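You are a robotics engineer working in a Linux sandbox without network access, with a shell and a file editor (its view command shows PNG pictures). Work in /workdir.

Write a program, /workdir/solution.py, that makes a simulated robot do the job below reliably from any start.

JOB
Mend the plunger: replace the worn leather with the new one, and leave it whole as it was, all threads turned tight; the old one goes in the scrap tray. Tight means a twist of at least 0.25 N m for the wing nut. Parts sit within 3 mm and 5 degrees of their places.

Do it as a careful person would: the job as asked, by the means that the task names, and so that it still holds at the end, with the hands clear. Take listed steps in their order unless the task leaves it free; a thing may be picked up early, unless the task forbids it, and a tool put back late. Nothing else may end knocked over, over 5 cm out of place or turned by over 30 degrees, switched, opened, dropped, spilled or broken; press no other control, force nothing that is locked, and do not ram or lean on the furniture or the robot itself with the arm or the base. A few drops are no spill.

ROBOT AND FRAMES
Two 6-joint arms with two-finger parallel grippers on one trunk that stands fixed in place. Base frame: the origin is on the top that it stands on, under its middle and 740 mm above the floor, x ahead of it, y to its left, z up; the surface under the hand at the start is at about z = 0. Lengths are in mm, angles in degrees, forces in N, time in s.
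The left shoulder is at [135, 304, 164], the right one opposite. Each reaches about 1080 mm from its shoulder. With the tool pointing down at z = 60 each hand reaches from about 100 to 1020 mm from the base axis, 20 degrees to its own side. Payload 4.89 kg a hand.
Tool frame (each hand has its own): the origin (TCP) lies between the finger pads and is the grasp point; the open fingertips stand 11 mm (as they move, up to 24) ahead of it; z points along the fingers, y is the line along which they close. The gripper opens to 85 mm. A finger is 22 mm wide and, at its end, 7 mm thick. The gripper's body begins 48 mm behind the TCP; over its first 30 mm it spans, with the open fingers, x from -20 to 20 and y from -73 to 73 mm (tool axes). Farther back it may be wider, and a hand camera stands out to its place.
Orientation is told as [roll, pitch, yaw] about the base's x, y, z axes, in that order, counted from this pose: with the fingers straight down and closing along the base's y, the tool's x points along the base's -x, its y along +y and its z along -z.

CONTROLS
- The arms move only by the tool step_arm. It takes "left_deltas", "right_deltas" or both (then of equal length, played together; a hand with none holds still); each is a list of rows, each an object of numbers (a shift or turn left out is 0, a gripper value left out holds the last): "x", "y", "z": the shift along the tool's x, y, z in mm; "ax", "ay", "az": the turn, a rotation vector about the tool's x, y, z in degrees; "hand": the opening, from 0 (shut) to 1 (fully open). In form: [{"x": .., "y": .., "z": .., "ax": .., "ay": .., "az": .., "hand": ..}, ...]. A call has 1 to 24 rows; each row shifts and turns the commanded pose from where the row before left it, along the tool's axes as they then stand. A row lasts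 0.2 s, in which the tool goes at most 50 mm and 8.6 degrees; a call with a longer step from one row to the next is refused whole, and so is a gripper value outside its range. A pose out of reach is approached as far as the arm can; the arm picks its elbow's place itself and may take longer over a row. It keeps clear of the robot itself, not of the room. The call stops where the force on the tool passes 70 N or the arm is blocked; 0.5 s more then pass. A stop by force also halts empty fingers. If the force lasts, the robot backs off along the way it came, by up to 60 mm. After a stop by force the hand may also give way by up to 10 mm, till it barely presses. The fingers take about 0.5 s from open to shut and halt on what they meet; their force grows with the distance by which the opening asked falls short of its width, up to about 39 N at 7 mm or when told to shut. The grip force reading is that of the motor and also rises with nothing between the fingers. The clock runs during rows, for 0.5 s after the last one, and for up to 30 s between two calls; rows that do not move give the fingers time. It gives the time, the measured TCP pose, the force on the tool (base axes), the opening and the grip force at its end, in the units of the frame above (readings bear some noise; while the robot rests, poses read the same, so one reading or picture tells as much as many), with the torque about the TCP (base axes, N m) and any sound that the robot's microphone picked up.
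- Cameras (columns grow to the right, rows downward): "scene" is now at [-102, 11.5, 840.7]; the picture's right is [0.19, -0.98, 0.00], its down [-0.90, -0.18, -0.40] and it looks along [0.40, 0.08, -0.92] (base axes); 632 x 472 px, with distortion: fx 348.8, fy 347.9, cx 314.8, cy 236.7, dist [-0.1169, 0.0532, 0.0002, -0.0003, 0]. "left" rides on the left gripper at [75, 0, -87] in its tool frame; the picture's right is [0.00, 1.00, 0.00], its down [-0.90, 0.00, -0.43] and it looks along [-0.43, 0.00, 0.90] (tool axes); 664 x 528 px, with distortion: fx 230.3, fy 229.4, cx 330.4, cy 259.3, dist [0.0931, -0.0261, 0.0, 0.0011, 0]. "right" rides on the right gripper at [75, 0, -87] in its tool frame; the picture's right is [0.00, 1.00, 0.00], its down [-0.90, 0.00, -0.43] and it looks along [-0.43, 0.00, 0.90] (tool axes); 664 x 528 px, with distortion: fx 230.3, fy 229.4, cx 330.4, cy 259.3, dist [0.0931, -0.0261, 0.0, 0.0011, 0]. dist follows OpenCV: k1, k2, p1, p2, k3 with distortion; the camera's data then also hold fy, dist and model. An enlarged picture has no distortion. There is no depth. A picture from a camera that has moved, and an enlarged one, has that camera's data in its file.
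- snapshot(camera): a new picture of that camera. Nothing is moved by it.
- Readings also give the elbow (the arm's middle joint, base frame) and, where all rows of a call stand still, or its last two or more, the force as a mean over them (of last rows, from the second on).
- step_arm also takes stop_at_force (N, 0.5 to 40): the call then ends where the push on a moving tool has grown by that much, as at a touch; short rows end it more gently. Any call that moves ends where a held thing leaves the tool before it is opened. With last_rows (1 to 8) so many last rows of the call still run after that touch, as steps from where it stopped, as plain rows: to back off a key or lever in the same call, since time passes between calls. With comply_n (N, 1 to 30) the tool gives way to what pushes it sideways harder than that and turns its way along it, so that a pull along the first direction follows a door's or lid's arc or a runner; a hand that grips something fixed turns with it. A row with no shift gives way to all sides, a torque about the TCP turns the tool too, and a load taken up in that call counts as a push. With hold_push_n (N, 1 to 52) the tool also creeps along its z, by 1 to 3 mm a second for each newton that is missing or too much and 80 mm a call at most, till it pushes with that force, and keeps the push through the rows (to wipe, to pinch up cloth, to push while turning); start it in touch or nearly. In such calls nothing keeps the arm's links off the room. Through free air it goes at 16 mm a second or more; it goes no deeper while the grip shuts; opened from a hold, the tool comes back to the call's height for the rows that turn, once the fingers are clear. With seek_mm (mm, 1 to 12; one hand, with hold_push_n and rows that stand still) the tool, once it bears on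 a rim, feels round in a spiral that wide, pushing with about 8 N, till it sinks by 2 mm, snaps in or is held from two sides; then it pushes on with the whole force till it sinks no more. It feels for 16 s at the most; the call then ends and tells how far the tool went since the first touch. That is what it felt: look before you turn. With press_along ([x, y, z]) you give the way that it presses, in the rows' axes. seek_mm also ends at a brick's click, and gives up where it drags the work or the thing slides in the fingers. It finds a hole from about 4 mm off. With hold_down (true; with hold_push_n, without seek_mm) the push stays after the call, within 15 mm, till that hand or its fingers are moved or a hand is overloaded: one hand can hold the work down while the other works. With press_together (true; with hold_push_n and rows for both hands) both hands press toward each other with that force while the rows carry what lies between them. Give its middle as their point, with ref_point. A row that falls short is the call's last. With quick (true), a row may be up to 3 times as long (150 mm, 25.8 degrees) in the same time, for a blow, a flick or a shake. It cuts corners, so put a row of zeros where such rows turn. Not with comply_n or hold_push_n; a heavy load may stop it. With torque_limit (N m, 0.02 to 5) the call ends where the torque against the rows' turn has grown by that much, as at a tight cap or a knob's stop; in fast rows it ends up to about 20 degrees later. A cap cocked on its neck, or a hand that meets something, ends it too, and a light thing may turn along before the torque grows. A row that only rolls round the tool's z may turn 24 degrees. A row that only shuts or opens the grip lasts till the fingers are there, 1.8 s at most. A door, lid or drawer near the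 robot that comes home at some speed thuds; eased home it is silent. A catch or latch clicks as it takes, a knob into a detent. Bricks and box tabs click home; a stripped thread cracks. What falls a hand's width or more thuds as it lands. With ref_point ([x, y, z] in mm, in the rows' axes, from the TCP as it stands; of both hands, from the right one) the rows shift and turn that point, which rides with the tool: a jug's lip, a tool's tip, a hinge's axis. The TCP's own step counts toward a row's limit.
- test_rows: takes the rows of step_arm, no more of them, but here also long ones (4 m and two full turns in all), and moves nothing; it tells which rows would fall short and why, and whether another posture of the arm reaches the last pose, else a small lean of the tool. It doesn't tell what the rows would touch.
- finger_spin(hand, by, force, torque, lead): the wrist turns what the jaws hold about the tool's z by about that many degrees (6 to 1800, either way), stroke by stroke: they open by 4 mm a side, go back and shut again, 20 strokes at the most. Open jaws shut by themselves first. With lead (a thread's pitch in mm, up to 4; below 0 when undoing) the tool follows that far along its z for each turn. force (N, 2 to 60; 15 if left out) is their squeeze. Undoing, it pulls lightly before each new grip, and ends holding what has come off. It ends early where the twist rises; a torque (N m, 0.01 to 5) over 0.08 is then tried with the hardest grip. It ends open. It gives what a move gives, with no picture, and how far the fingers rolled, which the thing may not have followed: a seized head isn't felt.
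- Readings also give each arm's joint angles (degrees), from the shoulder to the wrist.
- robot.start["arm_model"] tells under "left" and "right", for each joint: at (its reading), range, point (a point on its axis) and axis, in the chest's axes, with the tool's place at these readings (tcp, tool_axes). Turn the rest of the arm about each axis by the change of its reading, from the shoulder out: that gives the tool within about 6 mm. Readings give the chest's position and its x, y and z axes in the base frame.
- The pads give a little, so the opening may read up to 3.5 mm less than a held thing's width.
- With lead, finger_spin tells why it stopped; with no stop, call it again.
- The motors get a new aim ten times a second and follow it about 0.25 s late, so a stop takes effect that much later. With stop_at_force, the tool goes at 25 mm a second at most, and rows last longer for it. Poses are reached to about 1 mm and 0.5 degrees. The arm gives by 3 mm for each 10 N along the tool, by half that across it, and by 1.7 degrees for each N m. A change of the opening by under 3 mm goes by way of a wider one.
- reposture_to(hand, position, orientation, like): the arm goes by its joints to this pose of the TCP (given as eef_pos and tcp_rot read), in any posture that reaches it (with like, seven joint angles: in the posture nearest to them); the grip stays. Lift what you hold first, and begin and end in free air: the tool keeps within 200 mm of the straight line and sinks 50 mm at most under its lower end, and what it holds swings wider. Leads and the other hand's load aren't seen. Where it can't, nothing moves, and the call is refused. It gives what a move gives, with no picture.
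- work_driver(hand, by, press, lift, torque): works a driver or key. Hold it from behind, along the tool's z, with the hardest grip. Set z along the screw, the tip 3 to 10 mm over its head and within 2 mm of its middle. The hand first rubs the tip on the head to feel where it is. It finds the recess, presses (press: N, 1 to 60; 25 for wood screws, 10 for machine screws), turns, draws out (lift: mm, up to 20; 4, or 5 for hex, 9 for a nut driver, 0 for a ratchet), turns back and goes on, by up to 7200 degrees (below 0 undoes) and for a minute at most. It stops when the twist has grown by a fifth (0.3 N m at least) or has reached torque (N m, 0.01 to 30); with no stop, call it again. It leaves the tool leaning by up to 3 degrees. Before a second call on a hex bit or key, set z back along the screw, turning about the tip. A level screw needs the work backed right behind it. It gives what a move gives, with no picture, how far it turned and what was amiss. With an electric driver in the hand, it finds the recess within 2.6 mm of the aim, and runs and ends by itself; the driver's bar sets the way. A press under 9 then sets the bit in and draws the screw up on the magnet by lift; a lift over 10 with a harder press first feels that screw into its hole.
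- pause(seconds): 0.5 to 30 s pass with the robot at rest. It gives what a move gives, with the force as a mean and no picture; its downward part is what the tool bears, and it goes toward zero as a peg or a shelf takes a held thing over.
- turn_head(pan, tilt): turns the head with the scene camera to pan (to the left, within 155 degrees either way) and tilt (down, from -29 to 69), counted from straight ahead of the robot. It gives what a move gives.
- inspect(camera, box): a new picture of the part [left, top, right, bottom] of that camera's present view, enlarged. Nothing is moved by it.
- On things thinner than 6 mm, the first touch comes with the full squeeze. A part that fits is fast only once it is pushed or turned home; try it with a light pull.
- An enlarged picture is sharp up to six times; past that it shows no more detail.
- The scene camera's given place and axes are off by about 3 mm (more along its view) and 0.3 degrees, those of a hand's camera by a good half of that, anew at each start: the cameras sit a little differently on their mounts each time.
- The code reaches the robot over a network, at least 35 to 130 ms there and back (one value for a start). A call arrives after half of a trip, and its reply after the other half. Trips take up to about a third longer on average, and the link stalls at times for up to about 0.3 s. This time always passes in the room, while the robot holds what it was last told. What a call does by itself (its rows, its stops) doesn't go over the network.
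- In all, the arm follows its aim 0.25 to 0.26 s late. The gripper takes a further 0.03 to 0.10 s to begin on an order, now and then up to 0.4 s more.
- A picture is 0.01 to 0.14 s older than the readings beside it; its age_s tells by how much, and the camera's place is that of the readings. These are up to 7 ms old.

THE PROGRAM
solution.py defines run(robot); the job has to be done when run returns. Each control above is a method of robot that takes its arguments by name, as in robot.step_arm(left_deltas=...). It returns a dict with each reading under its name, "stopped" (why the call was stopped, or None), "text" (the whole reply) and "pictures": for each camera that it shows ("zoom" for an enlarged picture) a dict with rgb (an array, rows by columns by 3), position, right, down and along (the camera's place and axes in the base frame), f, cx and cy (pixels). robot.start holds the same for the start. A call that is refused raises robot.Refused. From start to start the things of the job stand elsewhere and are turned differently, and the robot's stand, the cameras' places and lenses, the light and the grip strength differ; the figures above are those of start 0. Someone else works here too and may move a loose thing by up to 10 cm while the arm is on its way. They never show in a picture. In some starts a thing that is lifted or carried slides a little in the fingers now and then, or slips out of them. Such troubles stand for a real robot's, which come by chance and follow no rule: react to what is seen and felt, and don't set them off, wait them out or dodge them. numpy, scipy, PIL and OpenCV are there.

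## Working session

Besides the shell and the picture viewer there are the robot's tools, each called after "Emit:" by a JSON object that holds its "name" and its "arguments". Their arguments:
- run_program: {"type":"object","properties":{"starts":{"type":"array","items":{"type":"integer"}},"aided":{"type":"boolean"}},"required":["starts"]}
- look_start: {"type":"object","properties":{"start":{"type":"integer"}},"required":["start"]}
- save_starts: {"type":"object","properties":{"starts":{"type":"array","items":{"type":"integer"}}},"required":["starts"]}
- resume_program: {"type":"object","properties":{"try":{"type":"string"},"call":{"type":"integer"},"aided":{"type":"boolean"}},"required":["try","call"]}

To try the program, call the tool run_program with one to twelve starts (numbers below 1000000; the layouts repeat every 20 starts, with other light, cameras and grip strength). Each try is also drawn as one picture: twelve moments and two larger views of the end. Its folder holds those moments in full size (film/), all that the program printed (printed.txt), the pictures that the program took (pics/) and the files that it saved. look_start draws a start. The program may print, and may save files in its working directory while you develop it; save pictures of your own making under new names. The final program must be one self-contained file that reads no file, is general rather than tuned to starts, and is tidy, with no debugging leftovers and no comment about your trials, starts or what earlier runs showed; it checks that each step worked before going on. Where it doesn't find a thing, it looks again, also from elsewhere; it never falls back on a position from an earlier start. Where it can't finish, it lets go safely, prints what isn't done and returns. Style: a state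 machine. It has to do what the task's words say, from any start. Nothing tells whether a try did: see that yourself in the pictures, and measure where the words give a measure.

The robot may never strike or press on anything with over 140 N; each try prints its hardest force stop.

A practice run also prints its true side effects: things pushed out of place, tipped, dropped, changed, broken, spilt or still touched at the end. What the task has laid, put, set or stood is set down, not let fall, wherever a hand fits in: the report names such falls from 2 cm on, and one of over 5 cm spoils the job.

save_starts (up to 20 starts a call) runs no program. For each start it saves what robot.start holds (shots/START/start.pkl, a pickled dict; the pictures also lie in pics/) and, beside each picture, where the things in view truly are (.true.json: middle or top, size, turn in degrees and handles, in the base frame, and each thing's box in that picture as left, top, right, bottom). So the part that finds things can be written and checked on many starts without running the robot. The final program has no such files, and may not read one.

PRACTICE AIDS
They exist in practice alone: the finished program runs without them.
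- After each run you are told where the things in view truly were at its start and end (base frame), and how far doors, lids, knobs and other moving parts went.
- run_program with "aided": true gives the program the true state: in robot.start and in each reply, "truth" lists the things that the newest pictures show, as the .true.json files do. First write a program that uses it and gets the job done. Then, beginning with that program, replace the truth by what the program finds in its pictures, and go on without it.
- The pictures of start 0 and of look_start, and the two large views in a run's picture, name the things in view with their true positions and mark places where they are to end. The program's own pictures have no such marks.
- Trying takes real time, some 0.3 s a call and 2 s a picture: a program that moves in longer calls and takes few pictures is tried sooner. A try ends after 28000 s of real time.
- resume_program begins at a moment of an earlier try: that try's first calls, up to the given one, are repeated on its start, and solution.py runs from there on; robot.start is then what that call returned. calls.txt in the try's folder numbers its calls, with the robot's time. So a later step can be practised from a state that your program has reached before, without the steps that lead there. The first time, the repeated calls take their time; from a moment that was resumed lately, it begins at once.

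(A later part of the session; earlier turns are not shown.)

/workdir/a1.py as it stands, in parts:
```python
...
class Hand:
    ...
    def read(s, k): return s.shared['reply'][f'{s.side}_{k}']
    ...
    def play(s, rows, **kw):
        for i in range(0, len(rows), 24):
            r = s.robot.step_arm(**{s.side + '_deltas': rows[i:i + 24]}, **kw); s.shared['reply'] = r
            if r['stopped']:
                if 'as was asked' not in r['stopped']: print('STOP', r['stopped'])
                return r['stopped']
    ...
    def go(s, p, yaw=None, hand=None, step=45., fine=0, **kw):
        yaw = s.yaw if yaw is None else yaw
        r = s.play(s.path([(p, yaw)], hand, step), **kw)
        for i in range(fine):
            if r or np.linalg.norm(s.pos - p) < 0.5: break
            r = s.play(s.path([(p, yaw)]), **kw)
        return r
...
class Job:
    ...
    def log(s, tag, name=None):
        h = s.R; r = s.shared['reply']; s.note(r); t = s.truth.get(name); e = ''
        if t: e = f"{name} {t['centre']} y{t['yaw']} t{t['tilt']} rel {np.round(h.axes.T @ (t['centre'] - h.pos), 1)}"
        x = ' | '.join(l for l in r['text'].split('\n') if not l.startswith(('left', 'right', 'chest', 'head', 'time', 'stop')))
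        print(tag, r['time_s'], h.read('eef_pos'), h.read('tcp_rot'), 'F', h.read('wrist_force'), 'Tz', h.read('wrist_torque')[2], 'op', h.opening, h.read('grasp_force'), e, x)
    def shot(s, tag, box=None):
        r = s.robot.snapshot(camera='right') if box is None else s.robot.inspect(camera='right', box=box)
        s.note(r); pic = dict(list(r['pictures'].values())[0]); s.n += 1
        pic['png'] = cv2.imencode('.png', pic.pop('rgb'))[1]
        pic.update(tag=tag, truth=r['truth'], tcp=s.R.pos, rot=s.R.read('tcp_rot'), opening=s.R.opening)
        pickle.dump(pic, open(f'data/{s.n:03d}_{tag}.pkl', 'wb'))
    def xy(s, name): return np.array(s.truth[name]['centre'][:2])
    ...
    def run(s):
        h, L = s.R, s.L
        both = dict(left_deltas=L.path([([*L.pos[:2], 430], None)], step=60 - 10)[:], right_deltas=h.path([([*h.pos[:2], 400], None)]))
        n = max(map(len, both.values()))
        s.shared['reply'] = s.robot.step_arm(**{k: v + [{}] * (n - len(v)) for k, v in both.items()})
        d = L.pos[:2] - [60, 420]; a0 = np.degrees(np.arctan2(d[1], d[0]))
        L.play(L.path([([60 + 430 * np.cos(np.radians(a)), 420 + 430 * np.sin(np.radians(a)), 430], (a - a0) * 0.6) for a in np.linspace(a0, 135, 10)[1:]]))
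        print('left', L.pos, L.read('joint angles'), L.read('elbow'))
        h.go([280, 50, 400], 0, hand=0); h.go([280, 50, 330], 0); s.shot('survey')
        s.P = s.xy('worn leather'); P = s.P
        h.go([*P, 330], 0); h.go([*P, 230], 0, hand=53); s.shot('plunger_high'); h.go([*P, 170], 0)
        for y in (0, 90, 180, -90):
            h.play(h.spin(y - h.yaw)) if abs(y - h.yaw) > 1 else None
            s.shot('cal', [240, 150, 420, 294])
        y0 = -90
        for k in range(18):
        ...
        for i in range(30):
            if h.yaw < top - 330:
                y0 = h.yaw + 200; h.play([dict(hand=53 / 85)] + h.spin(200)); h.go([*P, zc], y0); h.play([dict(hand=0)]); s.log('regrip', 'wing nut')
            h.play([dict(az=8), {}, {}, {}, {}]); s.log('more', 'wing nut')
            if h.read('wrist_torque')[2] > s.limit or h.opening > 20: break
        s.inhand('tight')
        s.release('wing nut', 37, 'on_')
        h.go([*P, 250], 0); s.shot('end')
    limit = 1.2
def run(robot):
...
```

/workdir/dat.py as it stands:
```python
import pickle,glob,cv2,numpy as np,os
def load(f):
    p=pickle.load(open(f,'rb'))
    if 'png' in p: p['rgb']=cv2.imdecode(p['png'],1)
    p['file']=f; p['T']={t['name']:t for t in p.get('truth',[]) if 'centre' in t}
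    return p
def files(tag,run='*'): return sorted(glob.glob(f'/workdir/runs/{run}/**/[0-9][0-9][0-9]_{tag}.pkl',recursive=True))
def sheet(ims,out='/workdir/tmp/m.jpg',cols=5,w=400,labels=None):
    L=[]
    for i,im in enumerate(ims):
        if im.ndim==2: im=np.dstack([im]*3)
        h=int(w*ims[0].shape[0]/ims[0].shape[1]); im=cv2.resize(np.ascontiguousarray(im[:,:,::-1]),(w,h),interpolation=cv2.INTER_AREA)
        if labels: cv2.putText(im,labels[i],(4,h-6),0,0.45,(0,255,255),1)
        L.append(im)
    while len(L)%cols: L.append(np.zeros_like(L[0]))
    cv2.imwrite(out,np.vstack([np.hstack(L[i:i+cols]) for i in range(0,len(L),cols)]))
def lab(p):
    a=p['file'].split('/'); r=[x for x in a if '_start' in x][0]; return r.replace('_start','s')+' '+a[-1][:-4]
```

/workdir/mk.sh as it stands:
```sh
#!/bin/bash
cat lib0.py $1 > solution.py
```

```bash
cd /workdir; cat > eye.py <<'E'
import cv2
import numpy as np
from scipy.spatial.transform import Rotation

UP = np.array([0.0, 0.0, 1.0])


def unit(v):
    return v / (np.linalg.norm(v, axis=-1, keepdims=True) + 1e-12)


def turned(vector):
    """Rotation matrix of a rotation vector in degrees."""
    return Rotation.from_rotvec(vector, degrees=True).as_matrix()


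def tool_axes(rpy):
    return Rotation.from_euler('xyz', rpy, degrees=True).as_matrix() @ np.diag([-1.0, 1.0, -1.0])


def sample(image, pixels):
    """Bilinear look-up of an image at an array of (column, row) pairs."""
    flat = pixels.reshape(-1, 2).astype(np.float32)
    padded = np.resize(flat, (len(flat) // 1024 + 1, 1024, 2))
    values = cv2.remap(image, padded, None, cv2.INTER_LINEAR)
    return values.reshape(padded.shape[0] * 1024, -1)[:len(flat)].reshape(*pixels.shape[:-1], -1)


class Shape:
    """A turned part, from its (radius, height) profile, with a pair of flat wings if it has them."""

    CELL = 0.25

    def __init__(self, profile, wing=None, wing_half=0.0):
        self.profile = np.array(profile, float)
        self.wing = None if wing is None else np.array(wing, float)
        self.wing_half = wing_half
        self.masks = [self.raster(p) for p in (self.profile, self.wing) if p is not None]

    def raster(self, polygon):
        mask = np.zeros((480, 160), np.uint8)
        cv2.fillPoly(mask, [np.round(polygon / self.CELL + 4).astype(np.int32)], 1)
        return cv2.erode(mask, np.ones((3, 3), np.uint8)) > 0

    def contains(self, points):
        def within(mask, across):
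            rows = np.clip(points[..., 2] / self.CELL + 4.5, 0, mask.shape[0] - 1).astype(int)
            columns = np.clip(across / self.CELL + 4.5, 0, mask.shape[1] - 1).astype(int)
            return mask[rows, columns]

        inside = within(self.masks[0], np.hypot(points[..., 0], points[..., 1]))
        if self.wing is not None:
            inside |= within(self.masks[1], abs(points[..., 0])) & (abs(points[..., 1]) < self.wing_half - 0.3)
        return inside

    def edges(self, eye, spacing):
        """Points and directions of the rims and outlines seen from `eye`, in the part's own axes."""
        points, directions, self.ids = [], [], []

        def line(a, b, tag):
            count = int(np.linalg.norm(b - a) / spacing + 0.3)
            along = (np.arange(count)[:, None] + 0.5) / max(count, 1)
            points.append(a + along * (b - a))
            directions.append(np.tile(unit(b - a), (count, 1))); self.ids += [tag] * count

        for k, ((r, z), (r2, z2)) in enumerate(zip(self.profile, np.roll(self.profile, -1, 0))):
            if r <= 0:
                continue
            a = np.linspace(0, 2 * np.pi, max(10, int(2 * np.pi * r / spacing)), endpoint=False)
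            points.append(np.c_[r * np.cos(a), r * np.sin(a), np.full(len(a), z)])
            directions.append(np.c_[-np.sin(a), np.cos(a), 0 * a]); self.ids += [k] * len(a)
            if z2 > z + 2 and np.hypot(*eye[:2]) > r:
                for side in (-1, 1):
                    a = np.arctan2(eye[1], eye[0]) + side * np.arccos(r / np.hypot(*eye[:2]))
                    line(np.array([r * np.cos(a), r * np.sin(a), z]), np.array([r2 * np.cos(a), r2 * np.sin(a), z2]), 50 + k)
        if self.wing is not None:
            for k, ((x, z), (x2, z2)) in enumerate(zip(self.wing[:-1], self.wing[1:])):
                for end in (-1, 1):
                    for y in (-self.wing_half, self.wing_half):
                        line(np.array([end * x, y, z]), np.array([end * x2, y, z2]), 100 + k)
        return np.vstack(points), np.vstack(directions)


class Body:
    """A shape at a place: `origin` is the middle of its underside."""

    def __init__(self, shape, origin, axes=np.eye(3)):
        self.shape, self.origin, self.axes = shape, np.array(origin, float), np.array(axes, float)

    def contains(self, points):
        return self.shape.contains((points - self.origin) @ self.axes)


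class View:
    """An undistorted picture of the hand camera, with the camera's pose and the fingers' place."""

    def __init__(self, picture, tcp, axes, opening, mount):
        self.rgb, self.f = picture['rgb'], picture['f']
        self.middle = np.array([picture['cx'], picture['cy']])
        self.size = np.array(self.rgb.shape[1::-1])
        self.given = np.array([picture[k] for k in ('right', 'down', 'along')], float), np.array(picture['position'], float)
        self.tcp, self.tool, self.opening = tcp, axes, opening
        self.remount(mount)
        self.colour = np.log(self.rgb.astype(np.float32) + 10)
        smooth = cv2.GaussianBlur(self.colour, (0, 0), 1.0)
        self.slopes = [cv2.Sobel(smooth, cv2.CV_32F, *d, ksize=3, scale=1 / 8) for d in ((1, 0), (0, 1))]
        gx, gy = self.slopes
        power = (gx * gx + gy * gy).sum(2)
        floor = max(3e-4, 6 * float(np.median(power)))
        self.grain = np.dstack([(gx * gx - gy * gy).sum(2), 2 * (gx * gy).sum(2)]) / (power + floor)[..., None]

    def remount(self, mount):
        """Correct the given camera pose by a shift (mm) and a turn (degrees) in the camera's axes."""
        axes, place = self.given
        self.eye, self.axes = place + mount[:3] @ axes, turned(mount[3:]).T @ axes

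    def project(self, points):
        seen = (points - self.eye) @ self.axes.T
        return self.f * seen[..., :2] / np.maximum(seen[..., 2:], 1.0) + self.middle

    def on_plane(self, pixels, z):
        rays = np.concatenate([(pixels - self.middle) / self.f, np.ones_like(pixels[..., :1])], -1) @ self.axes
        return self.eye + rays * (z - self.eye[2]) / np.minimum(rays[..., 2:], -1e-3)

    def sees(self, points, bodies=()):
        """Which points lie in the picture, hidden neither by the bodies nor by the fingers."""
        pixels = self.project(points)
        seen = ((pixels > 8) & (pixels < self.size - 9)).all(-1)
        toward = unit(self.eye - points)[:, None]
        near = points[:, None] + toward * np.r_[0.7:8:0.7, 8:60:1.5][:, None]
        for body in bodies:
            seen &= ~body.contains(near).any(1)
        far = points[:, None] + (self.eye - points)[:, None] * np.linspace(0, 1, 120)[:, None]
        x, y, z = np.moveaxis((far - self.tcp) @ self.tool, -1, 0)
        tip = 25 - 13 * (self.opening / 85) ** 2.5
        outer = self.opening / 2 + 8 + 0.9 * (tip - z)
        return seen & ~((abs(x) < 12) & (z < tip) & (abs(y) > self.opening / 2 - 1.2) & (abs(y) < outer)).any(1)

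    def outline(self, body, others=(), spacing=1.5):
        """The body's visible edge points in the base frame, and the edges' normals in the picture."""
        points, directions = body.shape.edges((self.eye - body.origin) @ body.axes, spacing)
        points, directions = points @ body.axes.T + body.origin, directions @ body.axes.T
        seen = self.sees(points, [body, *others]); self.ids = np.array(body.shape.ids)[seen]
        points, directions = points[seen], directions[seen]
        along = unit(self.project(points + 0.1 * directions) - self.project(points))
        return points, np.c_[-along[:, 1], along[:, 0]]

    def nearest_edges(self, points, normals, reach):
        """How far along its normal each point is from an edge (pixels), and how clear that edge is."""
        steps = np.arange(-reach - 0.5, reach + 0.6, 0.5)
        pixels = self.project(points)[:, None] + steps[:, None] * normals[:, None]
        slope = sum(sample(s, pixels) * normals[:, None, i:i + 1] for i, s in enumerate(self.slopes))
        strength = np.linalg.norm(slope, axis=-1)
        before, here, after = strength[:, :-2], strength[:, 1:-1], strength[:, 2:]
        peaks = (here >= before) & (here > after)
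        merit = peaks * np.sqrt(here) * np.exp(-0.5 * (steps[1:-1] / (0.7 * reach)) ** 2)
        best = np.arange(len(points)), merit.argmax(1)
        before, here, after = before[best], here[best], after[best]
        offset = steps[1:-1][best[1]] + 0.25 * (after - before) / np.maximum(2 * here - before - after, 1e-6) * peaks[best]
        return offset, peaks[best] * here ** 2 / (here ** 2 + 0.03 ** 2)


def adjust(views, bodies, freedoms, mount=None, reaches=(1.6, 1.0, 0.7, 0.5, 0.4, 0.4), others=()):
    """Move the bodies, and the camera's mount if one is given, till their edges lie on the pictures' edges.

    A freedom tells how far a body may plausibly be off: three shifts (mm) and three turns (degrees), base axes.
    """
    spread = np.r_[np.ravel(freedoms), np.array([2, 2, 2, 0.2, 0.2, 0.2]) * (mount is not None)]
    total = np.zeros(len(spread))
    for reach in reaches:
        rows, offsets, weights = [], [], []
        for view in views:
            for i, body in enumerate(bodies):
                points, normals = view.outline(body, [b for b in (*bodies, *others) if b is not body])
                if len(points) == 0:
                    continue
                seen = (points - view.eye) @ view.axes.T
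                scale = view.f / seen[:, 2].mean()
                offset, clarity = view.nearest_edges(points, normals, max(2.0, round(reach * scale)))
                pull = np.c_[normals, -(normals * seen[:, :2]).sum(1) / seen[:, 2]] * seen[:, 2].mean() / seen[:, 2:]
                row = np.zeros((len(points), len(spread)))
                push = pull @ view.axes
                row[:, 6 * i:6 * i + 6] = np.c_[push, np.radians(np.cross(points - body.origin, push))]
                row[:, -6:] = -np.c_[pull, np.radians(np.cross(seen, pull))]
                rows.append(row * spread)
                offsets.append(offset / scale)
                weights.append(clarity)
        if not rows:
            return
        rows, offsets, weights = np.vstack(rows), np.hstack(offsets), np.hstack(weights)
        step = np.zeros(len(spread))
        for _ in range(6):
            trust = weights / (1 + ((offsets - rows @ step) / (0.4 * reach)) ** 2) / 0.6 ** 2
            step = np.linalg.solve(rows.T * trust @ rows + np.eye(len(spread)), rows.T * trust @ offsets - total)
        total += step
        step = (step * spread).reshape(-1, 6)
        for body, change in zip(bodies, step):
            body.origin, body.axes = body.origin + change[:3], turned(change[3:]) @ body.axes
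        if mount is not None:
            mount += step[-1]
            for view in views:
                view.remount(mount)
E
cat > dv.py <<'E'
from dat import *
from eye import *
def view(p,mount=None): return View(p,p['tcp'],tool_axes(p['rot']),p['opening'],np.zeros(6) if mount is None else mount)
def draw(v,bodies,others=(),up=1,crop=None):
    im=cv2.resize(v.rgb,None,fx=up,fy=up,interpolation=cv2.INTER_CUBIC); m=np.percentile(im,90); im=np.clip(im*(200/max(m,1)),0,255).astype(np.uint8)
    allp=[]
    for b in bodies:
        pts,n=v.outline(b,[o for o in (*bodies,*others) if o is not b])
        for u in (v.project(pts)+.5)*up-.5: cv2.circle(im,tuple(np.round(u*16).astype(int)),16,(0,255,0),-1,cv2.LINE_AA,4); allp.append(u)
    if crop and allp:
        c=((np.min(allp,0)+np.max(allp,0))/2).astype(int); M=np.float32([[1,0,crop/2-c[0]],[0,1,crop/2-c[1]]]); im=cv2.warpAffine(im,M,(crop,crop))
    return im
def yawed(a): return turned([0,0,a])
RUNS=sorted({f.split('/')[3] for f in files('cal')})
E
cat > t1.py <<'E'
from dv import *
import time
LEATHER=Shape([(12.3,0),(28,0),(28,16),(24.5,16),(24.5,4),(12.3,4)])
FOLLOWER=Shape([(4.75,5),(11.5,5),(11.5,0),(23,0),(23,4),(13.25,4),(13.25,26.5),(4.75,26.5)])
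NUT=Shape([(4.5,0),(8.5,0),(8.5,11),(4.5,11)],[(8,2),(15,5),(21,13),(21,19),(18,21.5),(14,21.5),(7,11)],2.25)
ims=[]
for run in RUNS:
    ps=[load(f) for f in files('cal',run)]; P=np.array(ps[0]['T']['wing nut']['centre'][:2])
    m=np.zeros(6); vs=[view(p) for p in ps]; t=time.time()
    B=[Body(LEATHER,[*P,64]),Body(FOLLOWER,[*P,68]),Body(NUT,[*P,94.5],yawed(-90))]
    adjust(vs,B,[[2,2,0,0,0,0],[2,2,0,0,0,0],[2,2,0,0,0,5]],m,reaches=(2.5,2,1.6,1,.7,.5,.4,.4))
    print(run,np.round(m,2),[np.round(b.origin[:2]-P,2) for b in B],round(time.time()-t,1), np.round(vs[0].tool.T@(vs[0].eye-vs[0].tcp),1))
    if run=='011_start5': ims=[draw(v,B,up=2,crop=660) for v in vs[:3]]+[draw(view(load(files('near_nut_on',run)[0]),m),B,up=2,crop=660)]
sheet(ims,cols=2,w=660)
E
python t1.py
```

```text
010_start0 [-0.47  1.14 -1.2  -0.1   0.15  0.08] [array([ 1.1 , -0.09]), array([ 0.97, -0.11]), array([ 1.12, -0.03])] 1.0 [ 73.4  -0.7 -89.8]
010_start6 [-0.79  0.32  0.88  0.01 -0.06 -0.03] [array([0.99, 0.43]), array([0.93, 0.51]), array([0.96, 0.5 ])] 1.0 [ 73.7  -0.5 -87.2]
011_start1 [-1.01 -0.01  3.74 -0.01  0.03  0.02] [array([-0.29, -0.94]), array([-0.53, -0.87]), array([-0.34, -0.91])] 1.0 [ 74.   -2.  -84.6]
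011_start2 [ 0.24 -1.01 -0.83 -0.01 -0.01 -0.01] [array([0.81, 0.85]), array([0.61, 0.93]), array([0.85, 0.92])] 1.1 [ 75.8   1.  -88.3]
011_start3 [ 0.    0.28 -1.2  -0.    0.11  0.06] [array([-1.37, -0.29]), array([-1.31, -0.15]), array([-1.27, -0.29])] 1.2 [ 76.5  -0.6 -89.5]
011_start4 [-0.64 -0.76  0.93  0.   -0.08 -0.02] [array([-0.44, -0.73]), array([-0.44, -0.93]), array([-0.41, -0.7 ])] 1.4 [ 75.8  -1.5 -87. ]
011_start5 [-0.4  -1.59 -1.83  0.06 -0.1  -0.05] [array([-0.04,  0.88]), array([-0.04,  0.73]), array([0.  , 0.57])] 1.1 [ 77.6   0.8 -88.2]
011_start7 [-0.74 -1.54 -0.5  -0.02 -0.06  0.  ] [array([0.86, 0.98]), array([0.86, 1.18]), array([0.84, 1.01])] 1.2 [ 76.   0. -88.]
011_start8 [ 0.37  0.91  0.58 -0.03 -0.01 -0.01] [array([ 0.28, -0.41]), array([ 0.31, -0.47]), array([ 0.31, -0.4 ])] 1.4 [ 73.4  -0.2 -87.4]
011_start9 [ 0.85  1.98 -0.76 -0.05 -0.03 -0.01] [array([0.27, 1.09]), array([0.07, 1.16]), array([0.26, 1.11])] 1.5 [ 73.6   2.  -89.4]
```

View /workdir/tmp/m.jpg

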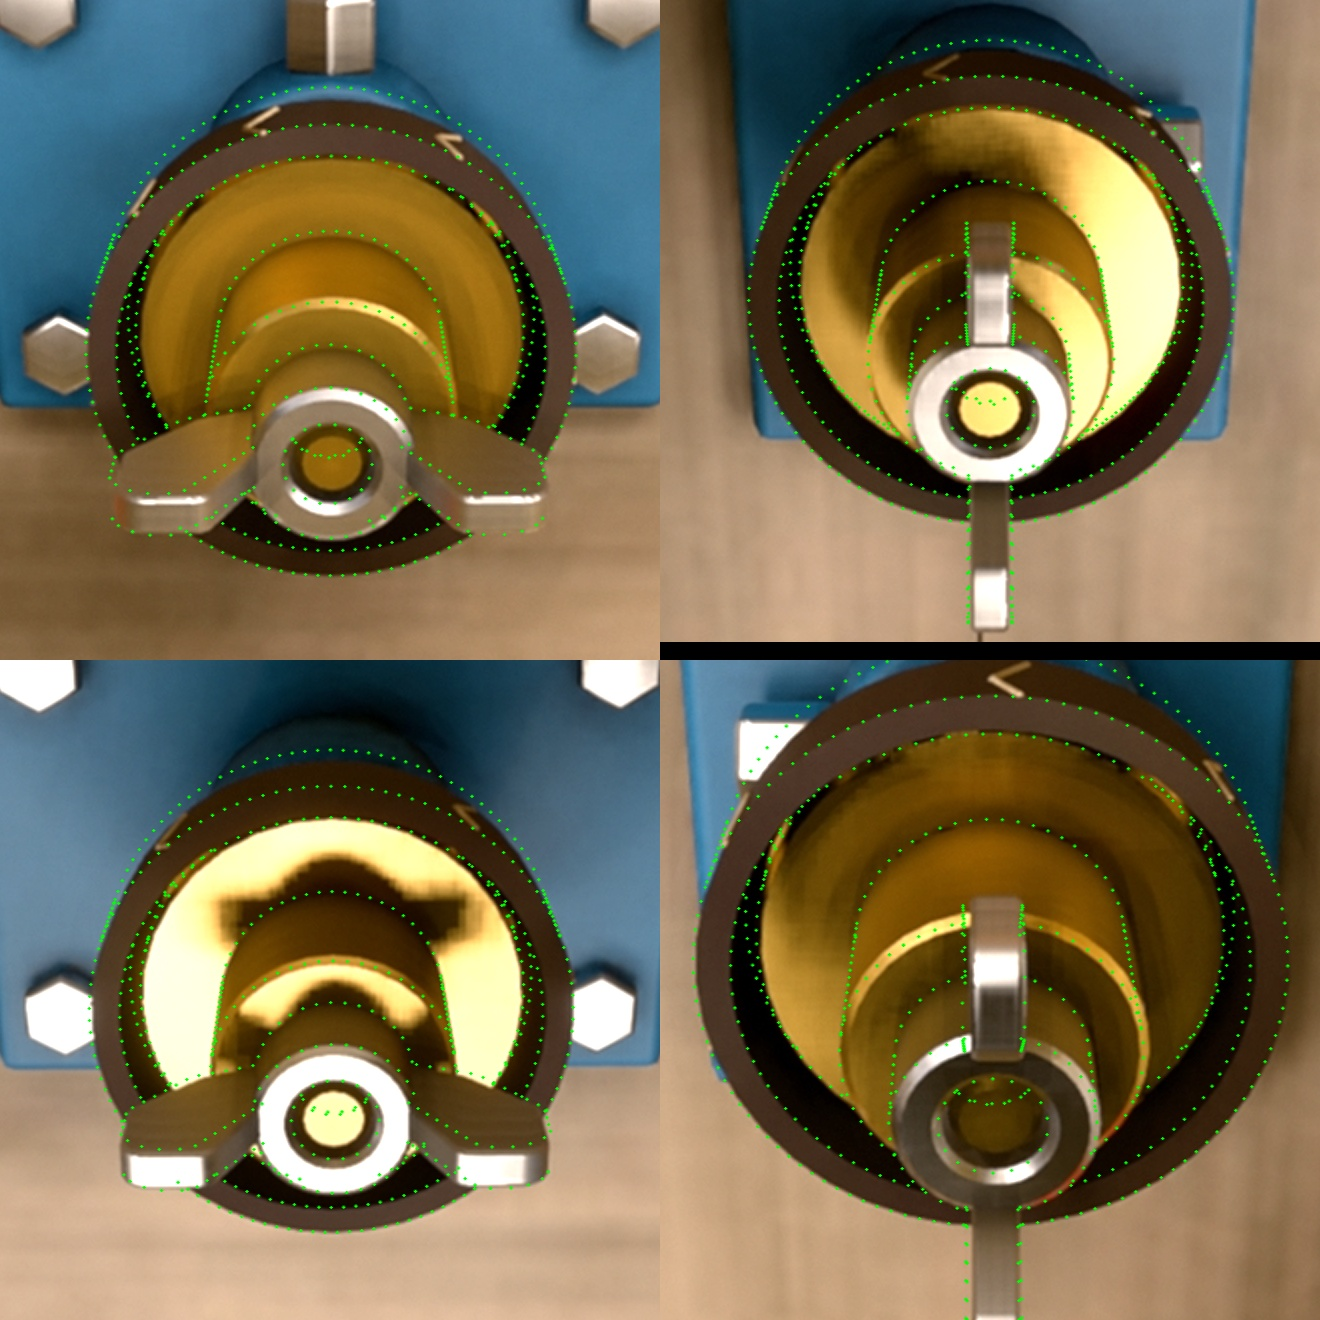

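```bash
cd /workdir; cat > t2.py <<'E'
from dv import *
from scipy.optimize import least_squares
for run in RUNS:
    ps=[pickle.load(open(f,'rb')) for f in files('*',run)]
    R=np.array([tool_axes(p['rot']) for p in ps]); T=np.array([p['tcp'] for p in ps]); C=np.array([p['position'] for p in ps]); A=np.array([np.array([p['right'],p['down'],p['along']]).T for p in ps])
    M0=np.array([[0,1,0],[-.903,0,-.4297],[-.4297,0,.903]]).T
    def fr(x): return Rotation.from_matrix(turned(x[:3])@R@M0@turned(x[3:])@A.transpose(0,2,1)).as_rotvec(degrees=True).ravel()
    r=least_squares(lambda x:np.r_[fr(x),0.01*x],np.zeros(6))
    def fp(x): return (T+R@x[:3]+x[3:]-C).ravel()
    q=least_squares(lambda x:np.r_[fp(x),.1*x[5]],np.zeros(6))
    print(run,'rot base',np.round(r.x[:3],2),'cam',np.round(r.x[3:],2),'res',np.round(fr(r.x).reshape(-1,3).std(0),3),'| mount',np.round(q.x[:3],2),'base',np.round(q.x[3:],2),'res',np.round(fp(q.x).reshape(-1,3).std(0),2))
E
python t2.py
```

```text
010_start0 rot base [-0.01  0.03 -0.2 ] cam [-0.03  0.07 -0.12] res [0.028 0.032 0.037] | mount [ 7.510e+01  5.000e-02 -8.744e+01] base [ 1.14 -0.08  0.53] res [0.18 0.14 0.17]
010_start6 rot base [-0.01 -0.11  0.08] cam [-0.03 -0.05  0.08] res [0.039 0.038 0.04 ] | mount [ 7.504e+01 -3.000e-02 -8.776e+01] base [0.71 0.4  0.05] res [0.21 0.2  0.16]
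011_start1 rot base [ 0.02 -0.07  0.78] cam [-0.03 -0.34  0.67] res [0.062 0.041 0.06 ] | mount [ 7.509e+01  6.000e-02 -8.758e+01] base [-0.5  -1.03  0.37] res [0.17 0.2  0.18]
011_start2 rot base [ 0.   -0.05 -0.98] cam [-0.04  0.38 -0.8 ] res [0.05  0.044 0.039] | mount [ 7.509e+01 -1.000e-02 -8.712e+01] base [0.69 0.84 0.86] res [0.16 0.22 0.19]
011_start3 rot base [0.08 0.08 0.81] cam [-0.03 -0.32  0.68] res [0.043 0.031 0.05 ] | mount [ 75.06  -0.   -87.53] base [-1.1  -0.44  0.46] res [0.2  0.16 0.17]
011_start4 rot base [0.02 0.04 1.02] cam [-0.02 -0.44  0.92] res [0.05  0.046 0.055] | mount [ 7.504e+01  1.000e-02 -8.626e+01] base [-0.38 -0.81  1.52] res [0.26 0.19 0.2 ]
011_start5 rot base [-0.07  0.03 -2.06] cam [-0.03  0.92 -1.96] res [0.042 0.049 0.05 ] | mount [ 7.502e+01  4.000e-02 -8.766e+01] base [0.07 1.16 0.38] res [0.2  0.2  0.26]
011_start7 rot base [ 0.03 -0.02  1.35] cam [-0.05 -0.57  1.21] res [0.052 0.03  0.034] | mount [ 75.01   0.   -87.17] base [0.88 0.84 0.85] res [0.2 0.2 0.2]
011_start8 rot base [ 0.08  0.04 -1.11] cam [-0.04  0.44 -0.92] res [0.06  0.057 0.045] | mount [ 7.507e+01  5.000e-02 -8.612e+01] base [ 0.49 -0.64  1.52] res [0.22 0.2  0.26]
011_start9 rot base [-0.02 -0.   -0.18] cam [-0.03  0.09 -0.19] res [0.045 0.042 0.04 ] | mount [ 7.547e+01 -2.000e-02 -8.744e+01] base [0.26 1.16 0.37] res [0.18 0.2  0.25]
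```

```bash
cd /workdir; python - <<'E'
s=open('eye.py').read()
s=s.replace("""        self.given = np.array([picture[k] for k in ('right', 'down', 'along')], float), np.array(picture['position'], float)
""","")
s=s.replace("""        \"\"\"Correct the given camera pose by a shift (mm) and a turn (degrees) in the camera's axes.\"\"\"
        axes, place = self.given
        self.eye, self.axes = place + mount[:3] @ axes, turned(mount[3:]).T @ axes
""","""        \"\"\"Place the camera on the tool, off its nominal seat by a shift (mm) and a turn (degrees) in its own axes.\"\"\"
        axes = CAMERA_AXES @ self.tool.T
        self.eye = self.tcp + self.tool @ CAMERA_SEAT + mount[:3] @ axes
        self.axes = turned(mount[3:]).T @ axes
""")
s=s.replace("UP = np.array([0.0, 0.0, 1.0])\n","UP = np.array([0.0, 0.0, 1.0])\nCAMERA_SEAT = np.array([75.0, 0.0, -87.5])\nCAMERA_AXES = np.array([[0.0, 1.0, 0.0], [-0.9028, 0.0, -0.4301], [-0.4301, 0.0, 0.9028]])\n")
open('eye.py','w').write(s)
E
cat > geo.py <<'E'
from eye import *
LEATHER=Shape([(12.3,0),(26.3,0),(28,16),(24.5,16),(23.5,4),(12.3,4)])
FOLLOWER=Shape([(4.75,5),(11.5,5),(11.5,0),(23,0),(23,4),(13.25,4),(13.25,26.5),(4.75,26.5)])
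NUT=Shape([(4.5,0),(8.5,0),(8.5,11),(4.8,11)],[(8,2),(15,5),(21,13),(21,19),(19,21.5),(14,21.5),(7,11)],2.1)
STEM=Shape([(0,60),(24,60),(24,64),(11.5,64),(11.5,72),(4,72),(4,104.5),(0,104.5)])
E
cat > t3.py <<'E'
from dv import *
from geo import *
import collections,time
acc=collections.defaultdict(list)
names={id(LEATHER):'L',id(FOLLOWER):'F',id(NUT):'N',id(STEM):'S'}
def gather(vs,B,tag=''):
    for v in vs:
        for b in B:
            pts,n=v.outline(b,[o for o in B if o is not b],spacing=1.0); ids=v.ids
            if not len(pts): continue
            seen=(pts-v.eye)@v.axes.T; sc=v.f/seen[:,2]
            off,cl=v.nearest_edges(pts,n,round(1.0*sc.mean()))
            pull=np.c_[n,-(n*seen[:,:2]).sum(1)/seen[:,2]]@v.axes@b.axes; loc=(pts-b.origin)@b.axes
            rad=unit(loc*[1,1,0])
            for i in range(len(pts)):
                if ids[i]<100: acc[names[id(b.shape)]+tag,ids[i]].append([pull[i]@rad[i],pull[i,2],0,off[i]/sc[i],cl[i]])
                else: acc[names[id(b.shape)]+tag,ids[i]].append([pull[i,0]*np.sign(loc[i,0]),pull[i,2],pull[i,1]*np.sign(loc[i,1]),off[i]/sc[i],cl[i]])
M={}
for run in RUNS:
    ps=[load(f) for f in files('cal',run)+files('near_nut_on',run)]; P=np.array(ps[0]['T']['wing nut']['centre'][:2])
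    m=np.zeros(6); vs=[view(p) for p in ps]
    B=[Body(LEATHER,[*P,64]),Body(FOLLOWER,[*P,68]),Body(NUT,[*P,94.5],yawed(-90)),Body(STEM,[*P,0])]
    adjust(vs,B,[[2,2,0,0,0,0],[2,2,0,0,0,0],[2,2,0,0,0,5],[2,2,0,0,0,0]],m,reaches=(2.5,2,1.6,1,.7,.5,.4,.4)); M[run]=m
    gather(vs,B[:3]); out=[np.round(b.origin[:2]-P,2) for b in B[:3]]
    v=view(load(files('stack_bare',run)[0]),m); b=Body(STEM,[*P,0]); adjust([v],[b],[[2,2,2,0,0,0]]); gather([v],[b]); out.append(np.round(b.origin-[*P,0],2))
    for name,sh in (('new leather',LEATHER),('follower',FOLLOWER),('wing nut',NUT)):
        for f in files('near_'+name,run)[-1:]+files('grip_'+name,run)[-1:]:
            p=load(f); t=p['T'][name]
            if t['foot_top_z'][0]>5: continue
            v=view(p,m); b=Body(sh,[*t['centre'][:2],0],yawed(t['yaw'])); adjust([v],[b],[[2,2,0,0,0,5*(sh is NUT)]]); gather([v],[b],'t')
    print(run,np.round(m,2),*out)
print(np.mean(list(M.values()),0)); pickle.dump(M,open('tmp/mounts.pkl','wb'))
for k in sorted(acc):
    a=np.array(acc[k]); A,y,w=a[:,:3],a[:,3],a[:,4]; x=np.zeros(3)
    for _ in range(8):
        ww=w/(1+((y-A@x)/.25)**2); x=np.linalg.solve(A.T*ww@A+np.eye(3)*.01*ww.sum()+1e-9*np.eye(3),A.T*ww@y)
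    print(k[0],k[1],len(a),'clar %.2f'%w.mean(),np.round(x,2),'mad %.2f'%np.median(abs(y-A@x)))
E
python t3.py
```

```text
010_start0 [-0.47  1.02 -1.13 -0.2   0.14  0.07] [0.02 0.11] [0.1  0.13] [0.06 0.13] [ 0.96  0.03 -3.13]
010_start6 [-0.21  0.16  1.52 -0.11 -0.27 -0.02] [-0.07  0.  ] [-0.06 -0.13] [-0.04  0.02] [ 0.43 -0.59 -2.86]
011_start1 [-0.64 -0.06  3.84 -0.12 -0.04 -0.01] [-0.04 -0.05] [ 0.02 -0.02] [ 0.03 -0.03] [ 1.02 -0.05 -2.96]
011_start2 [ 0.09 -1.51 -0.08 -0.24  0.01  0.01] [-0.07 -0.02] [-0.12 -0.03] [-0.09  0.05] [ 1.19 -0.12 -2.9 ]
011_start3 [ 0.12 -0.02 -1.12 -0.18  0.1   0.05] [0.07 0.01] [ 0.01 -0.07] [0.11 0.  ] [ 1.12 -0.34 -2.79]
011_start4 [-0.98 -0.79  1.24 -0.03 -0.01  0.01] [0.   0.06] [0.04 0.06] [0.03 0.1 ] [ 1.08 -0.08 -3.44]
011_start5 [-1.08 -1.55 -1.88 -0.    0.09  0.05] [0.14 0.21] [0.08 0.18] [0.27 0.28] [ 1.11 -0.3  -3.06]
011_start7 [-1.21 -1.79 -0.28 -0.19  0.06  0.02] [-0.02 -0.01] [0.14 0.18] [ 0.03 -0.06] [ 1.13 -0.19 -3.3 ]
011_start8 [ 0.12  0.82  1.02 -0.07  0.05  0.03] [0.02 0.04] [ 0.24 -0.19] [0.07 0.07] [ 0.97 -0.26 -3.01]
011_start9 [ 0.72  1.55 -0.59 -0.12  0.04  0.01] [ 0.05 -0.07] [ 0.16 -0.05] [ 0.11 -0.04] [ 0.8  -0.05 -2.94]
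[-0.35419941 -0.21825527  0.25338622 -0.12806066  0.01541644  0.0205605 ]
F 3 1020 clar 0.99 [-0.03 -0.32  0.  ] mad 0.31
F 4 4094 clar 1.00 [-0.13  0.39  0.  ] mad 0.26
F 5 2026 clar 0.94 [-0.11  0.46  0.  ] mad 0.23
F 6 3134 clar 0.98 [ 0.17 -0.32  0.  ] mad 0.17
F 7 441 clar 0.43 [ 0.19 -0.29  0.  ] mad 0.36
F 53 400 clar 1.00 [-0.53 -0.    0.  ] mad 0.20
F 55 2200 clar 0.98 [0.11 0.   0.  ] mad 0.10
Ft 3 1127 clar 0.99 [-0.01 -0.14  0.  ] mad 0.09
Ft 4 1587 clar 0.99 [0.05 0.17 0.  ] mad 0.07
Ft 5 720 clar 0.93 [-0.07  0.46  0.  ] mad 0.21
Ft 6 1299 clar 0.98 [-0.37 -0.33  0.  ] mad 0.21
Ft 7 522 clar 0.96 [ 0.42 -0.27  0.  ] mad 0.19
Ft 53 140 clar 0.99 [ 0.08 -0.    0.  ] mad 0.09
Ft 55 438 clar 0.98 [ 0.19 -0.    0.  ] mad 0.09
L 1 2566 clar 0.99 [0.34 0.27 0.  ] mad 0.15
L 2 8211 clar 0.98 [-0.12 -0.04  0.  ] mad 0.09
L 3 7046 clar 0.99 [0.09 0.16 0.  ] mad 0.08
L 4 1403 clar 0.94 [-0.31 -0.46  0.  ] mad 0.38
L 51 100 clar 0.99 [-0.16  0.02  0.  ] mad 0.09
Lt 0 827 clar 0.99 [-0.37  0.36  0.  ] mad 0.09
Lt 1 1144 clar 0.98 [0.42 0.97 0.  ] mad 0.15
Lt 2 3002 clar 0.98 [-0.1   0.12  0.  ] mad 0.05
Lt 3 2981 clar 0.98 [0.13 0.12 0.  ] mad 0.04
Lt 4 1804 clar 0.89 [-0.17 -0.04  0.  ] mad 0.10
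Lt 5 1540 clar 0.99 [-0.8   0.18  0.  ] mad 0.04
Lt 51 37 clar 0.99 [-0.08  0.01  0.  ] mad 0.06
N 0 525 clar 0.57 [ 0.15 -0.21  0.  ] mad 0.38
N 1 1203 clar 0.96 [-0.18  0.38  0.  ] mad 0.14
N 2 2299 clar 0.99 [0.04 0.08 0.  ] mad 0.09
N 3 1500 clar 0.99 [-0.36 -0.25  0.  ] mad 0.14
N 51 686 clar 0.98 [-0.09  0.    0.  ] mad 0.08
N 100 744 clar 0.98 [-0.17  0.39  0.1 ] mad 0.11
N 101 1530 clar 0.98 [-0.14  0.11 -0.  ] mad 0.12
N 102 841 clar 0.97 [-0.2  -0.   -0.08] mad 0.12
N 103 468 clar 0.94 [-0.04 -0.03 -0.08] mad 0.13
N 104 890 clar 0.97 [ 0.   -0.04 -0.14] mad 0.15
N 105 2362 clar 0.95 [-0.44  0.29 -0.12] mad 0.17
Nt 0 143 clar 0.95 [ 0.19 -0.08  0.  ] mad 0.10
Nt 1 298 clar 0.96 [-0.08  0.25  0.  ] mad 0.14
Nt 2 588 clar 0.98 [-0.03 -0.17  0.  ] mad 0.08
Nt 3 480 clar 0.99 [-0.4  -0.11  0.  ] mad 0.12
Nt 51 176 clar 0.97 [-0.13 -0.    0.  ] mad 0.09
Nt 100 229 clar 0.98 [-0.02  0.04  0.07] mad 0.09
Nt 101 635 clar 0.94 [-0.09  0.07 -0.02] mad 0.09
Nt 102 384 clar 0.96 [-0.05  0.   -0.11] mad 0.11
Nt 103 192 clar 0.97 [-0.07 -0.05 -0.14] mad 0.09
Nt 104 320 clar 0.98 [-0.   -0.02 -0.12] mad 0.08
Nt 105 768 clar 0.96 [-0.1   0.06 -0.11] mad 0.09
S 1 653 clar 0.99 [0.02 0.05 0.  ] mad 0.07
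S 2 1406 clar 0.99 [-0.11  0.22  0.  ] mad 0.09
S 3 358 clar 0.98 [-0.57  0.68  0.  ] mad 0.07
S 4 629 clar 1.00 [-0.36  0.38  0.  ] mad 0.06
S 5 140 clar 0.96 [-0.33  1.33  0.  ] mad 0.15
S 6 250 clar 0.98 [-0.09 -0.02  0.  ] mad 0.13
S 51 80 clar 0.99 [ 0.09 -0.    0.  ] mad 0.06
S 53 160 clar 0.99 [-0.44 -0.    0.  ] mad 0.11
S 55 640 clar 0.96 [-0.09 -0.    0.  ] mad 0.11
```

```bash
cd /workdir
cat > geo.py <<'E'
from eye import *
LEATHER = Shape([(11.7, 0.2), (26.6, 0.7), (27.9, 16.1), (24.6, 16.1), (23.3, 4.0), (11.5, 4.2)])
FOLLOWER = Shape([(4.75, 5.0), (11.5, 5.0), (11.5, 0.0), (23.0, 0.0), (23.0, 4.2), (13.3, 4.5), (13.3, 26.1), (5.0, 26.3)])
NUT = Shape([(4.5, 0.0), (8.4, 0.2), (8.5, 11.0), (4.45, 10.9)],
            wing=[(8.0, 2.3), (15.0, 5.1), (20.8, 13.0), (20.9, 19.0), (19.0, 21.4), (13.7, 21.6), (6.8, 11.2)], wing_half=2.0)
STEM = Shape([(0.0, 60.0), (23.6, 60.0), (23.6, 64.0), (10.9, 64.0), (10.9, 72.0), (3.8, 72.0), (3.8, 104.5), (0.0, 104.5)])
E
cat >> eye.py <<'E'


def agreement(view, body, others=(), shifts=np.zeros((1, 3)), blur=0.0, most=400):
    """How well the body's edges agree with the picture's (up to 1), for each shift of the body."""
    points, normals = view.outline(body, others)
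    if len(points) < 15:
        return np.zeros(len(shifts))
    keep = np.linspace(0, len(points) - 1, min(most, len(points))).astype(int)
    points, (nx, ny) = points[keep], normals[keep].T
    wanted = np.c_[nx * nx - ny * ny, 2 * nx * ny].astype(np.float32)
    sigma = round(2 * blur * view.f / np.linalg.norm(body.origin - view.eye)) / 2
    if sigma not in view.blurred:
        view.blurred[sigma] = cv2.GaussianBlur(view.grain, (0, 0), sigma)
    seen = ((points - view.eye) @ view.axes.T).astype(np.float32)
    scores = []
    for part in np.array_split((shifts @ view.axes.T).astype(np.float32), len(shifts) // 4000 + 1):
        moved = seen + part[:, None]
        pixels = moved[..., :2] * (view.f / moved[..., 2:]) + view.middle.astype(np.float32)
        scores.append(np.einsum('spk,pk->s', sample(view.blurred[sigma], pixels), wanted) / len(points))
    return np.hstack(scores)


def grid(step, *reaches):
    """Shifts in steps along x, y and z, out to these reaches."""
    axes = [np.arange(-int(r / step), int(r / step) + 1) * step for r in reaches]
    return np.stack(np.meshgrid(*axes), -1).reshape(-1, 3).astype(float)


def search(view, guesses, reaches, freedom, others=(), step=1.5, tries=4):
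    """The best fit of any of the guessed bodies within the reaches (mm) of its place, and its agreement."""
    shifts = grid(step, *reaches)
    hits = []
    for guess in guesses:
        near = shifts
        if len(shifts) > 3000:
            rough = agreement(view, guess, others, shifts, 0.6 * step, most=30)
            near = shifts[np.argsort(-rough)[:600]]
        scores = agreement(view, guess, others, near, 0.5 * step, most=160)
        for _ in range(tries):
            top = scores.argmax()
            hits.append((scores[top], Body(guess.shape, guess.origin + near[top], guess.axes)))
            scores[np.linalg.norm(near - near[top], axis=1) < 2.5 * step] = -1
    fits = []
    for _, body in sorted(hits, key=lambda hit: -hit[0])[:tries]:
        adjust([view], [body], [freedom], others=others)
        fits.append((body, float(agreement(view, body, others)[0])))
    return max(fits, key=lambda fit: fit[1])
E
python - <<'E'
s=open('/workdir/eye.py').read()
s=s.replace("/ (power + floor)[..., None]\n","/ (power + floor)[..., None]\n        self.blurred = {0: self.grain}\n")
open('/workdir/eye.py','w').write(s)
E
cat > t4.py <<'E'
from dv import *
from geo import *
import time,sys
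M=pickle.load(open('tmp/mounts.pkl','rb')); SH={'new leather':LEATHER,'follower':FOLLOWER,'wing nut':NUT}
rng=np.random.default_rng(0)
for name,sh in SH.items():
  for tag,R in (('above_',60),('near_',20)):
    out=[];t0=time.time()
    for run in RUNS:
        for f in files(tag+name,run):
            p=load(f); t=p['T'][name]; v=view(p,M[run]); c=np.array([*t['centre'][:2],0])
            g=[Body(sh,[*p['tcp'][:2],0],yawed(a)) for a in (range(0,180,10) if sh is NUT else [0])]
            b,q=search(v,g,(R,R,0),[2,2,0,0,0,8*(sh is NUT)])
            far=[Body(sh2,[*p['tcp'][:2],0],yawed(a)) for sh2 in SH.values() if sh2 is not sh for a in (range(0,180,10) if sh2 is NUT else [0])]
            q2=max(search(v,[x for x in far if x.shape is s2],(R,R,0),[2,2,0,0,0,8])[1] for s2 in SH.values() if s2 is not sh)
            yaw=np.degrees(np.arctan2(b.axes[1,0],b.axes[0,0]))
            out.append([*(b.origin-c)[:2],(yaw-t['yaw']+90)%180-90 if sh is NUT else 0,q,q2])
    out=np.array(out); print(name,tag,'%.1fs'%((time.time()-t0)/len(out)));print(np.round(out.T,2))
E
python t4.py
```

```text
new leather above_ 1.8s
[[-0.63 -0.59  0.22  0.55  0.16  0.42  0.68  0.39  0.02 -0.1 ]
 [ 0.42  0.14 -0.13 -0.33  0.17 -0.13 -0.05 -0.58 -0.06 -0.93]
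 [ 0.    0.    0.    0.    0.    0.    0.    0.    0.    0.  ]
 [ 0.91  0.91  0.94  0.94  0.95  0.91  0.93  0.92  0.93  0.9 ]
 [ 0.64  0.58  0.64  0.58  0.53  0.63  0.6   0.6   0.64  0.61]]
new leather near_ 1.4s
[[-0.18 -0.43  0.17  0.62  0.1   0.35  0.44  0.2  -0.04  0.67]
 [ 0.39  0.3   0.05 -0.06 -0.18 -0.13  0.28 -0.34 -0.02 -0.23]
 [ 0.    0.    0.    0.    0.    0.    0.    0.    0.    0.  ]
 [ 0.91  0.9   0.9   0.92  0.94  0.93  0.95  0.93  0.93  0.89]
 [ 0.44  0.38  0.41  0.38  0.36  0.43  0.43  0.42  0.42  0.43]]
follower above_ 1.9s
[[-0.03 -0.37 -0.44 -0.37  0.57  0.37 -0.39  0.32 -0.24 -0.31 -0.04]
 [-0.16  0.36  0.1  -0.09 -0.44 -0.06 -0.35 -0.58  0.01 -0.35 -0.06]
 [ 0.    0.    0.    0.    0.    0.    0.    0.    0.    0.    0.  ]
 [ 0.87  0.84  0.91  0.93  0.86  0.78  0.89  0.87  0.89  0.8   0.84]
 [ 0.45  0.53  0.44  0.47  0.49  0.46  0.5   0.46  0.47  0.51  0.51]]
follower near_ 1.5s
[[ 0.01 -0.04 -8.18 -0.13  0.14  0.03  0.35 -0.13 -0.37 -0.12]
 [-0.21  0.54  3.35 -0.07 -0.41 -0.13 -0.6   0.02 -0.24 -0.39]
 [ 0.    0.    0.    0.    0.    0.    0.    0.    0.    0.  ]
 [ 0.88  0.77  0.9   0.82  0.8   0.87  0.85  0.87  0.86  0.87]
 [ 0.32  0.37  0.37  0.35  0.34  0.35  0.32  0.32  0.38  0.37]]
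wing nut above_ 1.8s
[[  0.28   0.16   0.32  -0.57   0.02   0.44  -0.47  -0.66  -0.02  -0.37]
 [ -0.54   0.03   0.91   0.19   0.13  -0.28   0.47  -0.21   0.08  -0.46]
 [ -0.24 -15.71  15.4    0.16   0.25   0.14  -0.06  -0.11   0.33   0.3 ]
 [  0.55   0.41   0.35   0.71   0.63   0.66   0.63   0.58   0.62   0.73]
 [  0.16   0.27   0.23   0.21   0.18   0.19   0.17   0.24   0.28   0.23]]
wing nut near_ 1.5s
[[ 0.41  0.19  0.47 -0.85  0.21 -0.47 -0.58  0.14  0.34]
 [-0.45  0.2   0.45 -2.18 -0.47  0.17 -0.01 -0.1  -0.38]
 [-0.26 -0.15 -0.15  0.   -0.1  -0.07  0.03 -0.    0.25]
 [ 0.8   0.78  0.77  0.78  0.76  0.76  0.69  0.73  0.7 ]
 [ 0.14  0.17  0.18  0.12  0.13  0.14  0.15  0.19  0.17]]
```

```bash
cd /workdir; cat > t5.py <<'E'
from dv import *
from geo import *
M=pickle.load(open('tmp/mounts.pkl','rb')); ims=[];L=[]
for run in RUNS:
    for f in files('above_wing nut',run)[:1]:
        p=load(f); t=p['T']['wing nut']; v=view(p,M[run])
        b,q=search(v,[Body(NUT,[*p['tcp'][:2],0],yawed(a)) for a in range(0,180,10)],(60,60,0),[2,2,0,0,0,8])
        b2=Body(NUT,[*t['centre'][:2],0],yawed(t['yaw'])); adjust([v],[b2],[[2,2,0,0,0,8]],reaches=(.7,.5,.4))
        ims+=[draw(v,[],up=3)[0:1,0:1]][:0]+[draw(v,[b],up=3,crop=400)]; L.append(lab(p)[:6]+' %.2f true %.2f'%(q,agreement(v,b2)[0]))
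sheet(ims,cols=4,w=400,labels=L)
E
python t5.py
```

```text
(no output)
```

View /workdir/tmp/m.jpg

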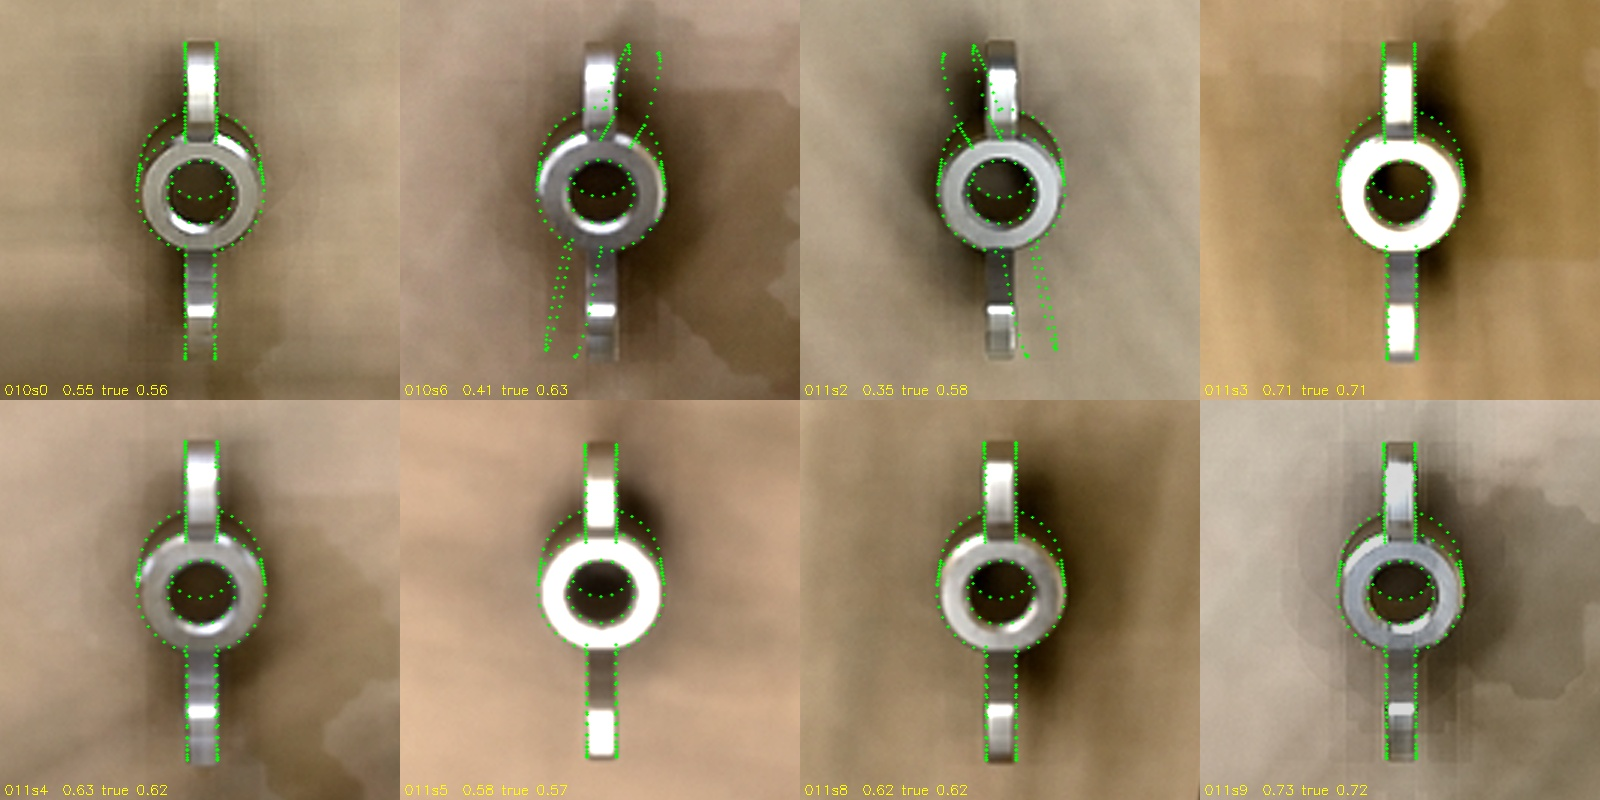

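```bash
cd /workdir; python - <<'E'
s=open('a1.py').read()
i=s.index("        print('left', L.pos"); j=s.index("    limit = 1.2")
s=s[:i]+'''        h.go([*h.pos[:2], 420], 0, hand=0); h.go([340, 50, 420], 0); s.shot('sv_shut', [0, 0, 664, 528])
        h.play([dict(hand=1)]); s.shot('sv_open', [0, 0, 664, 528])
        P = s.xy('worn leather'); h.go([*P, 420], 0); h.go([*P, 290], 0, hand=53); s.shot('sv_over', [70, 0, 590, 413])
'''+s[j:]
open('solution.py','w').write(s)
E
```

```text
(no output)
```

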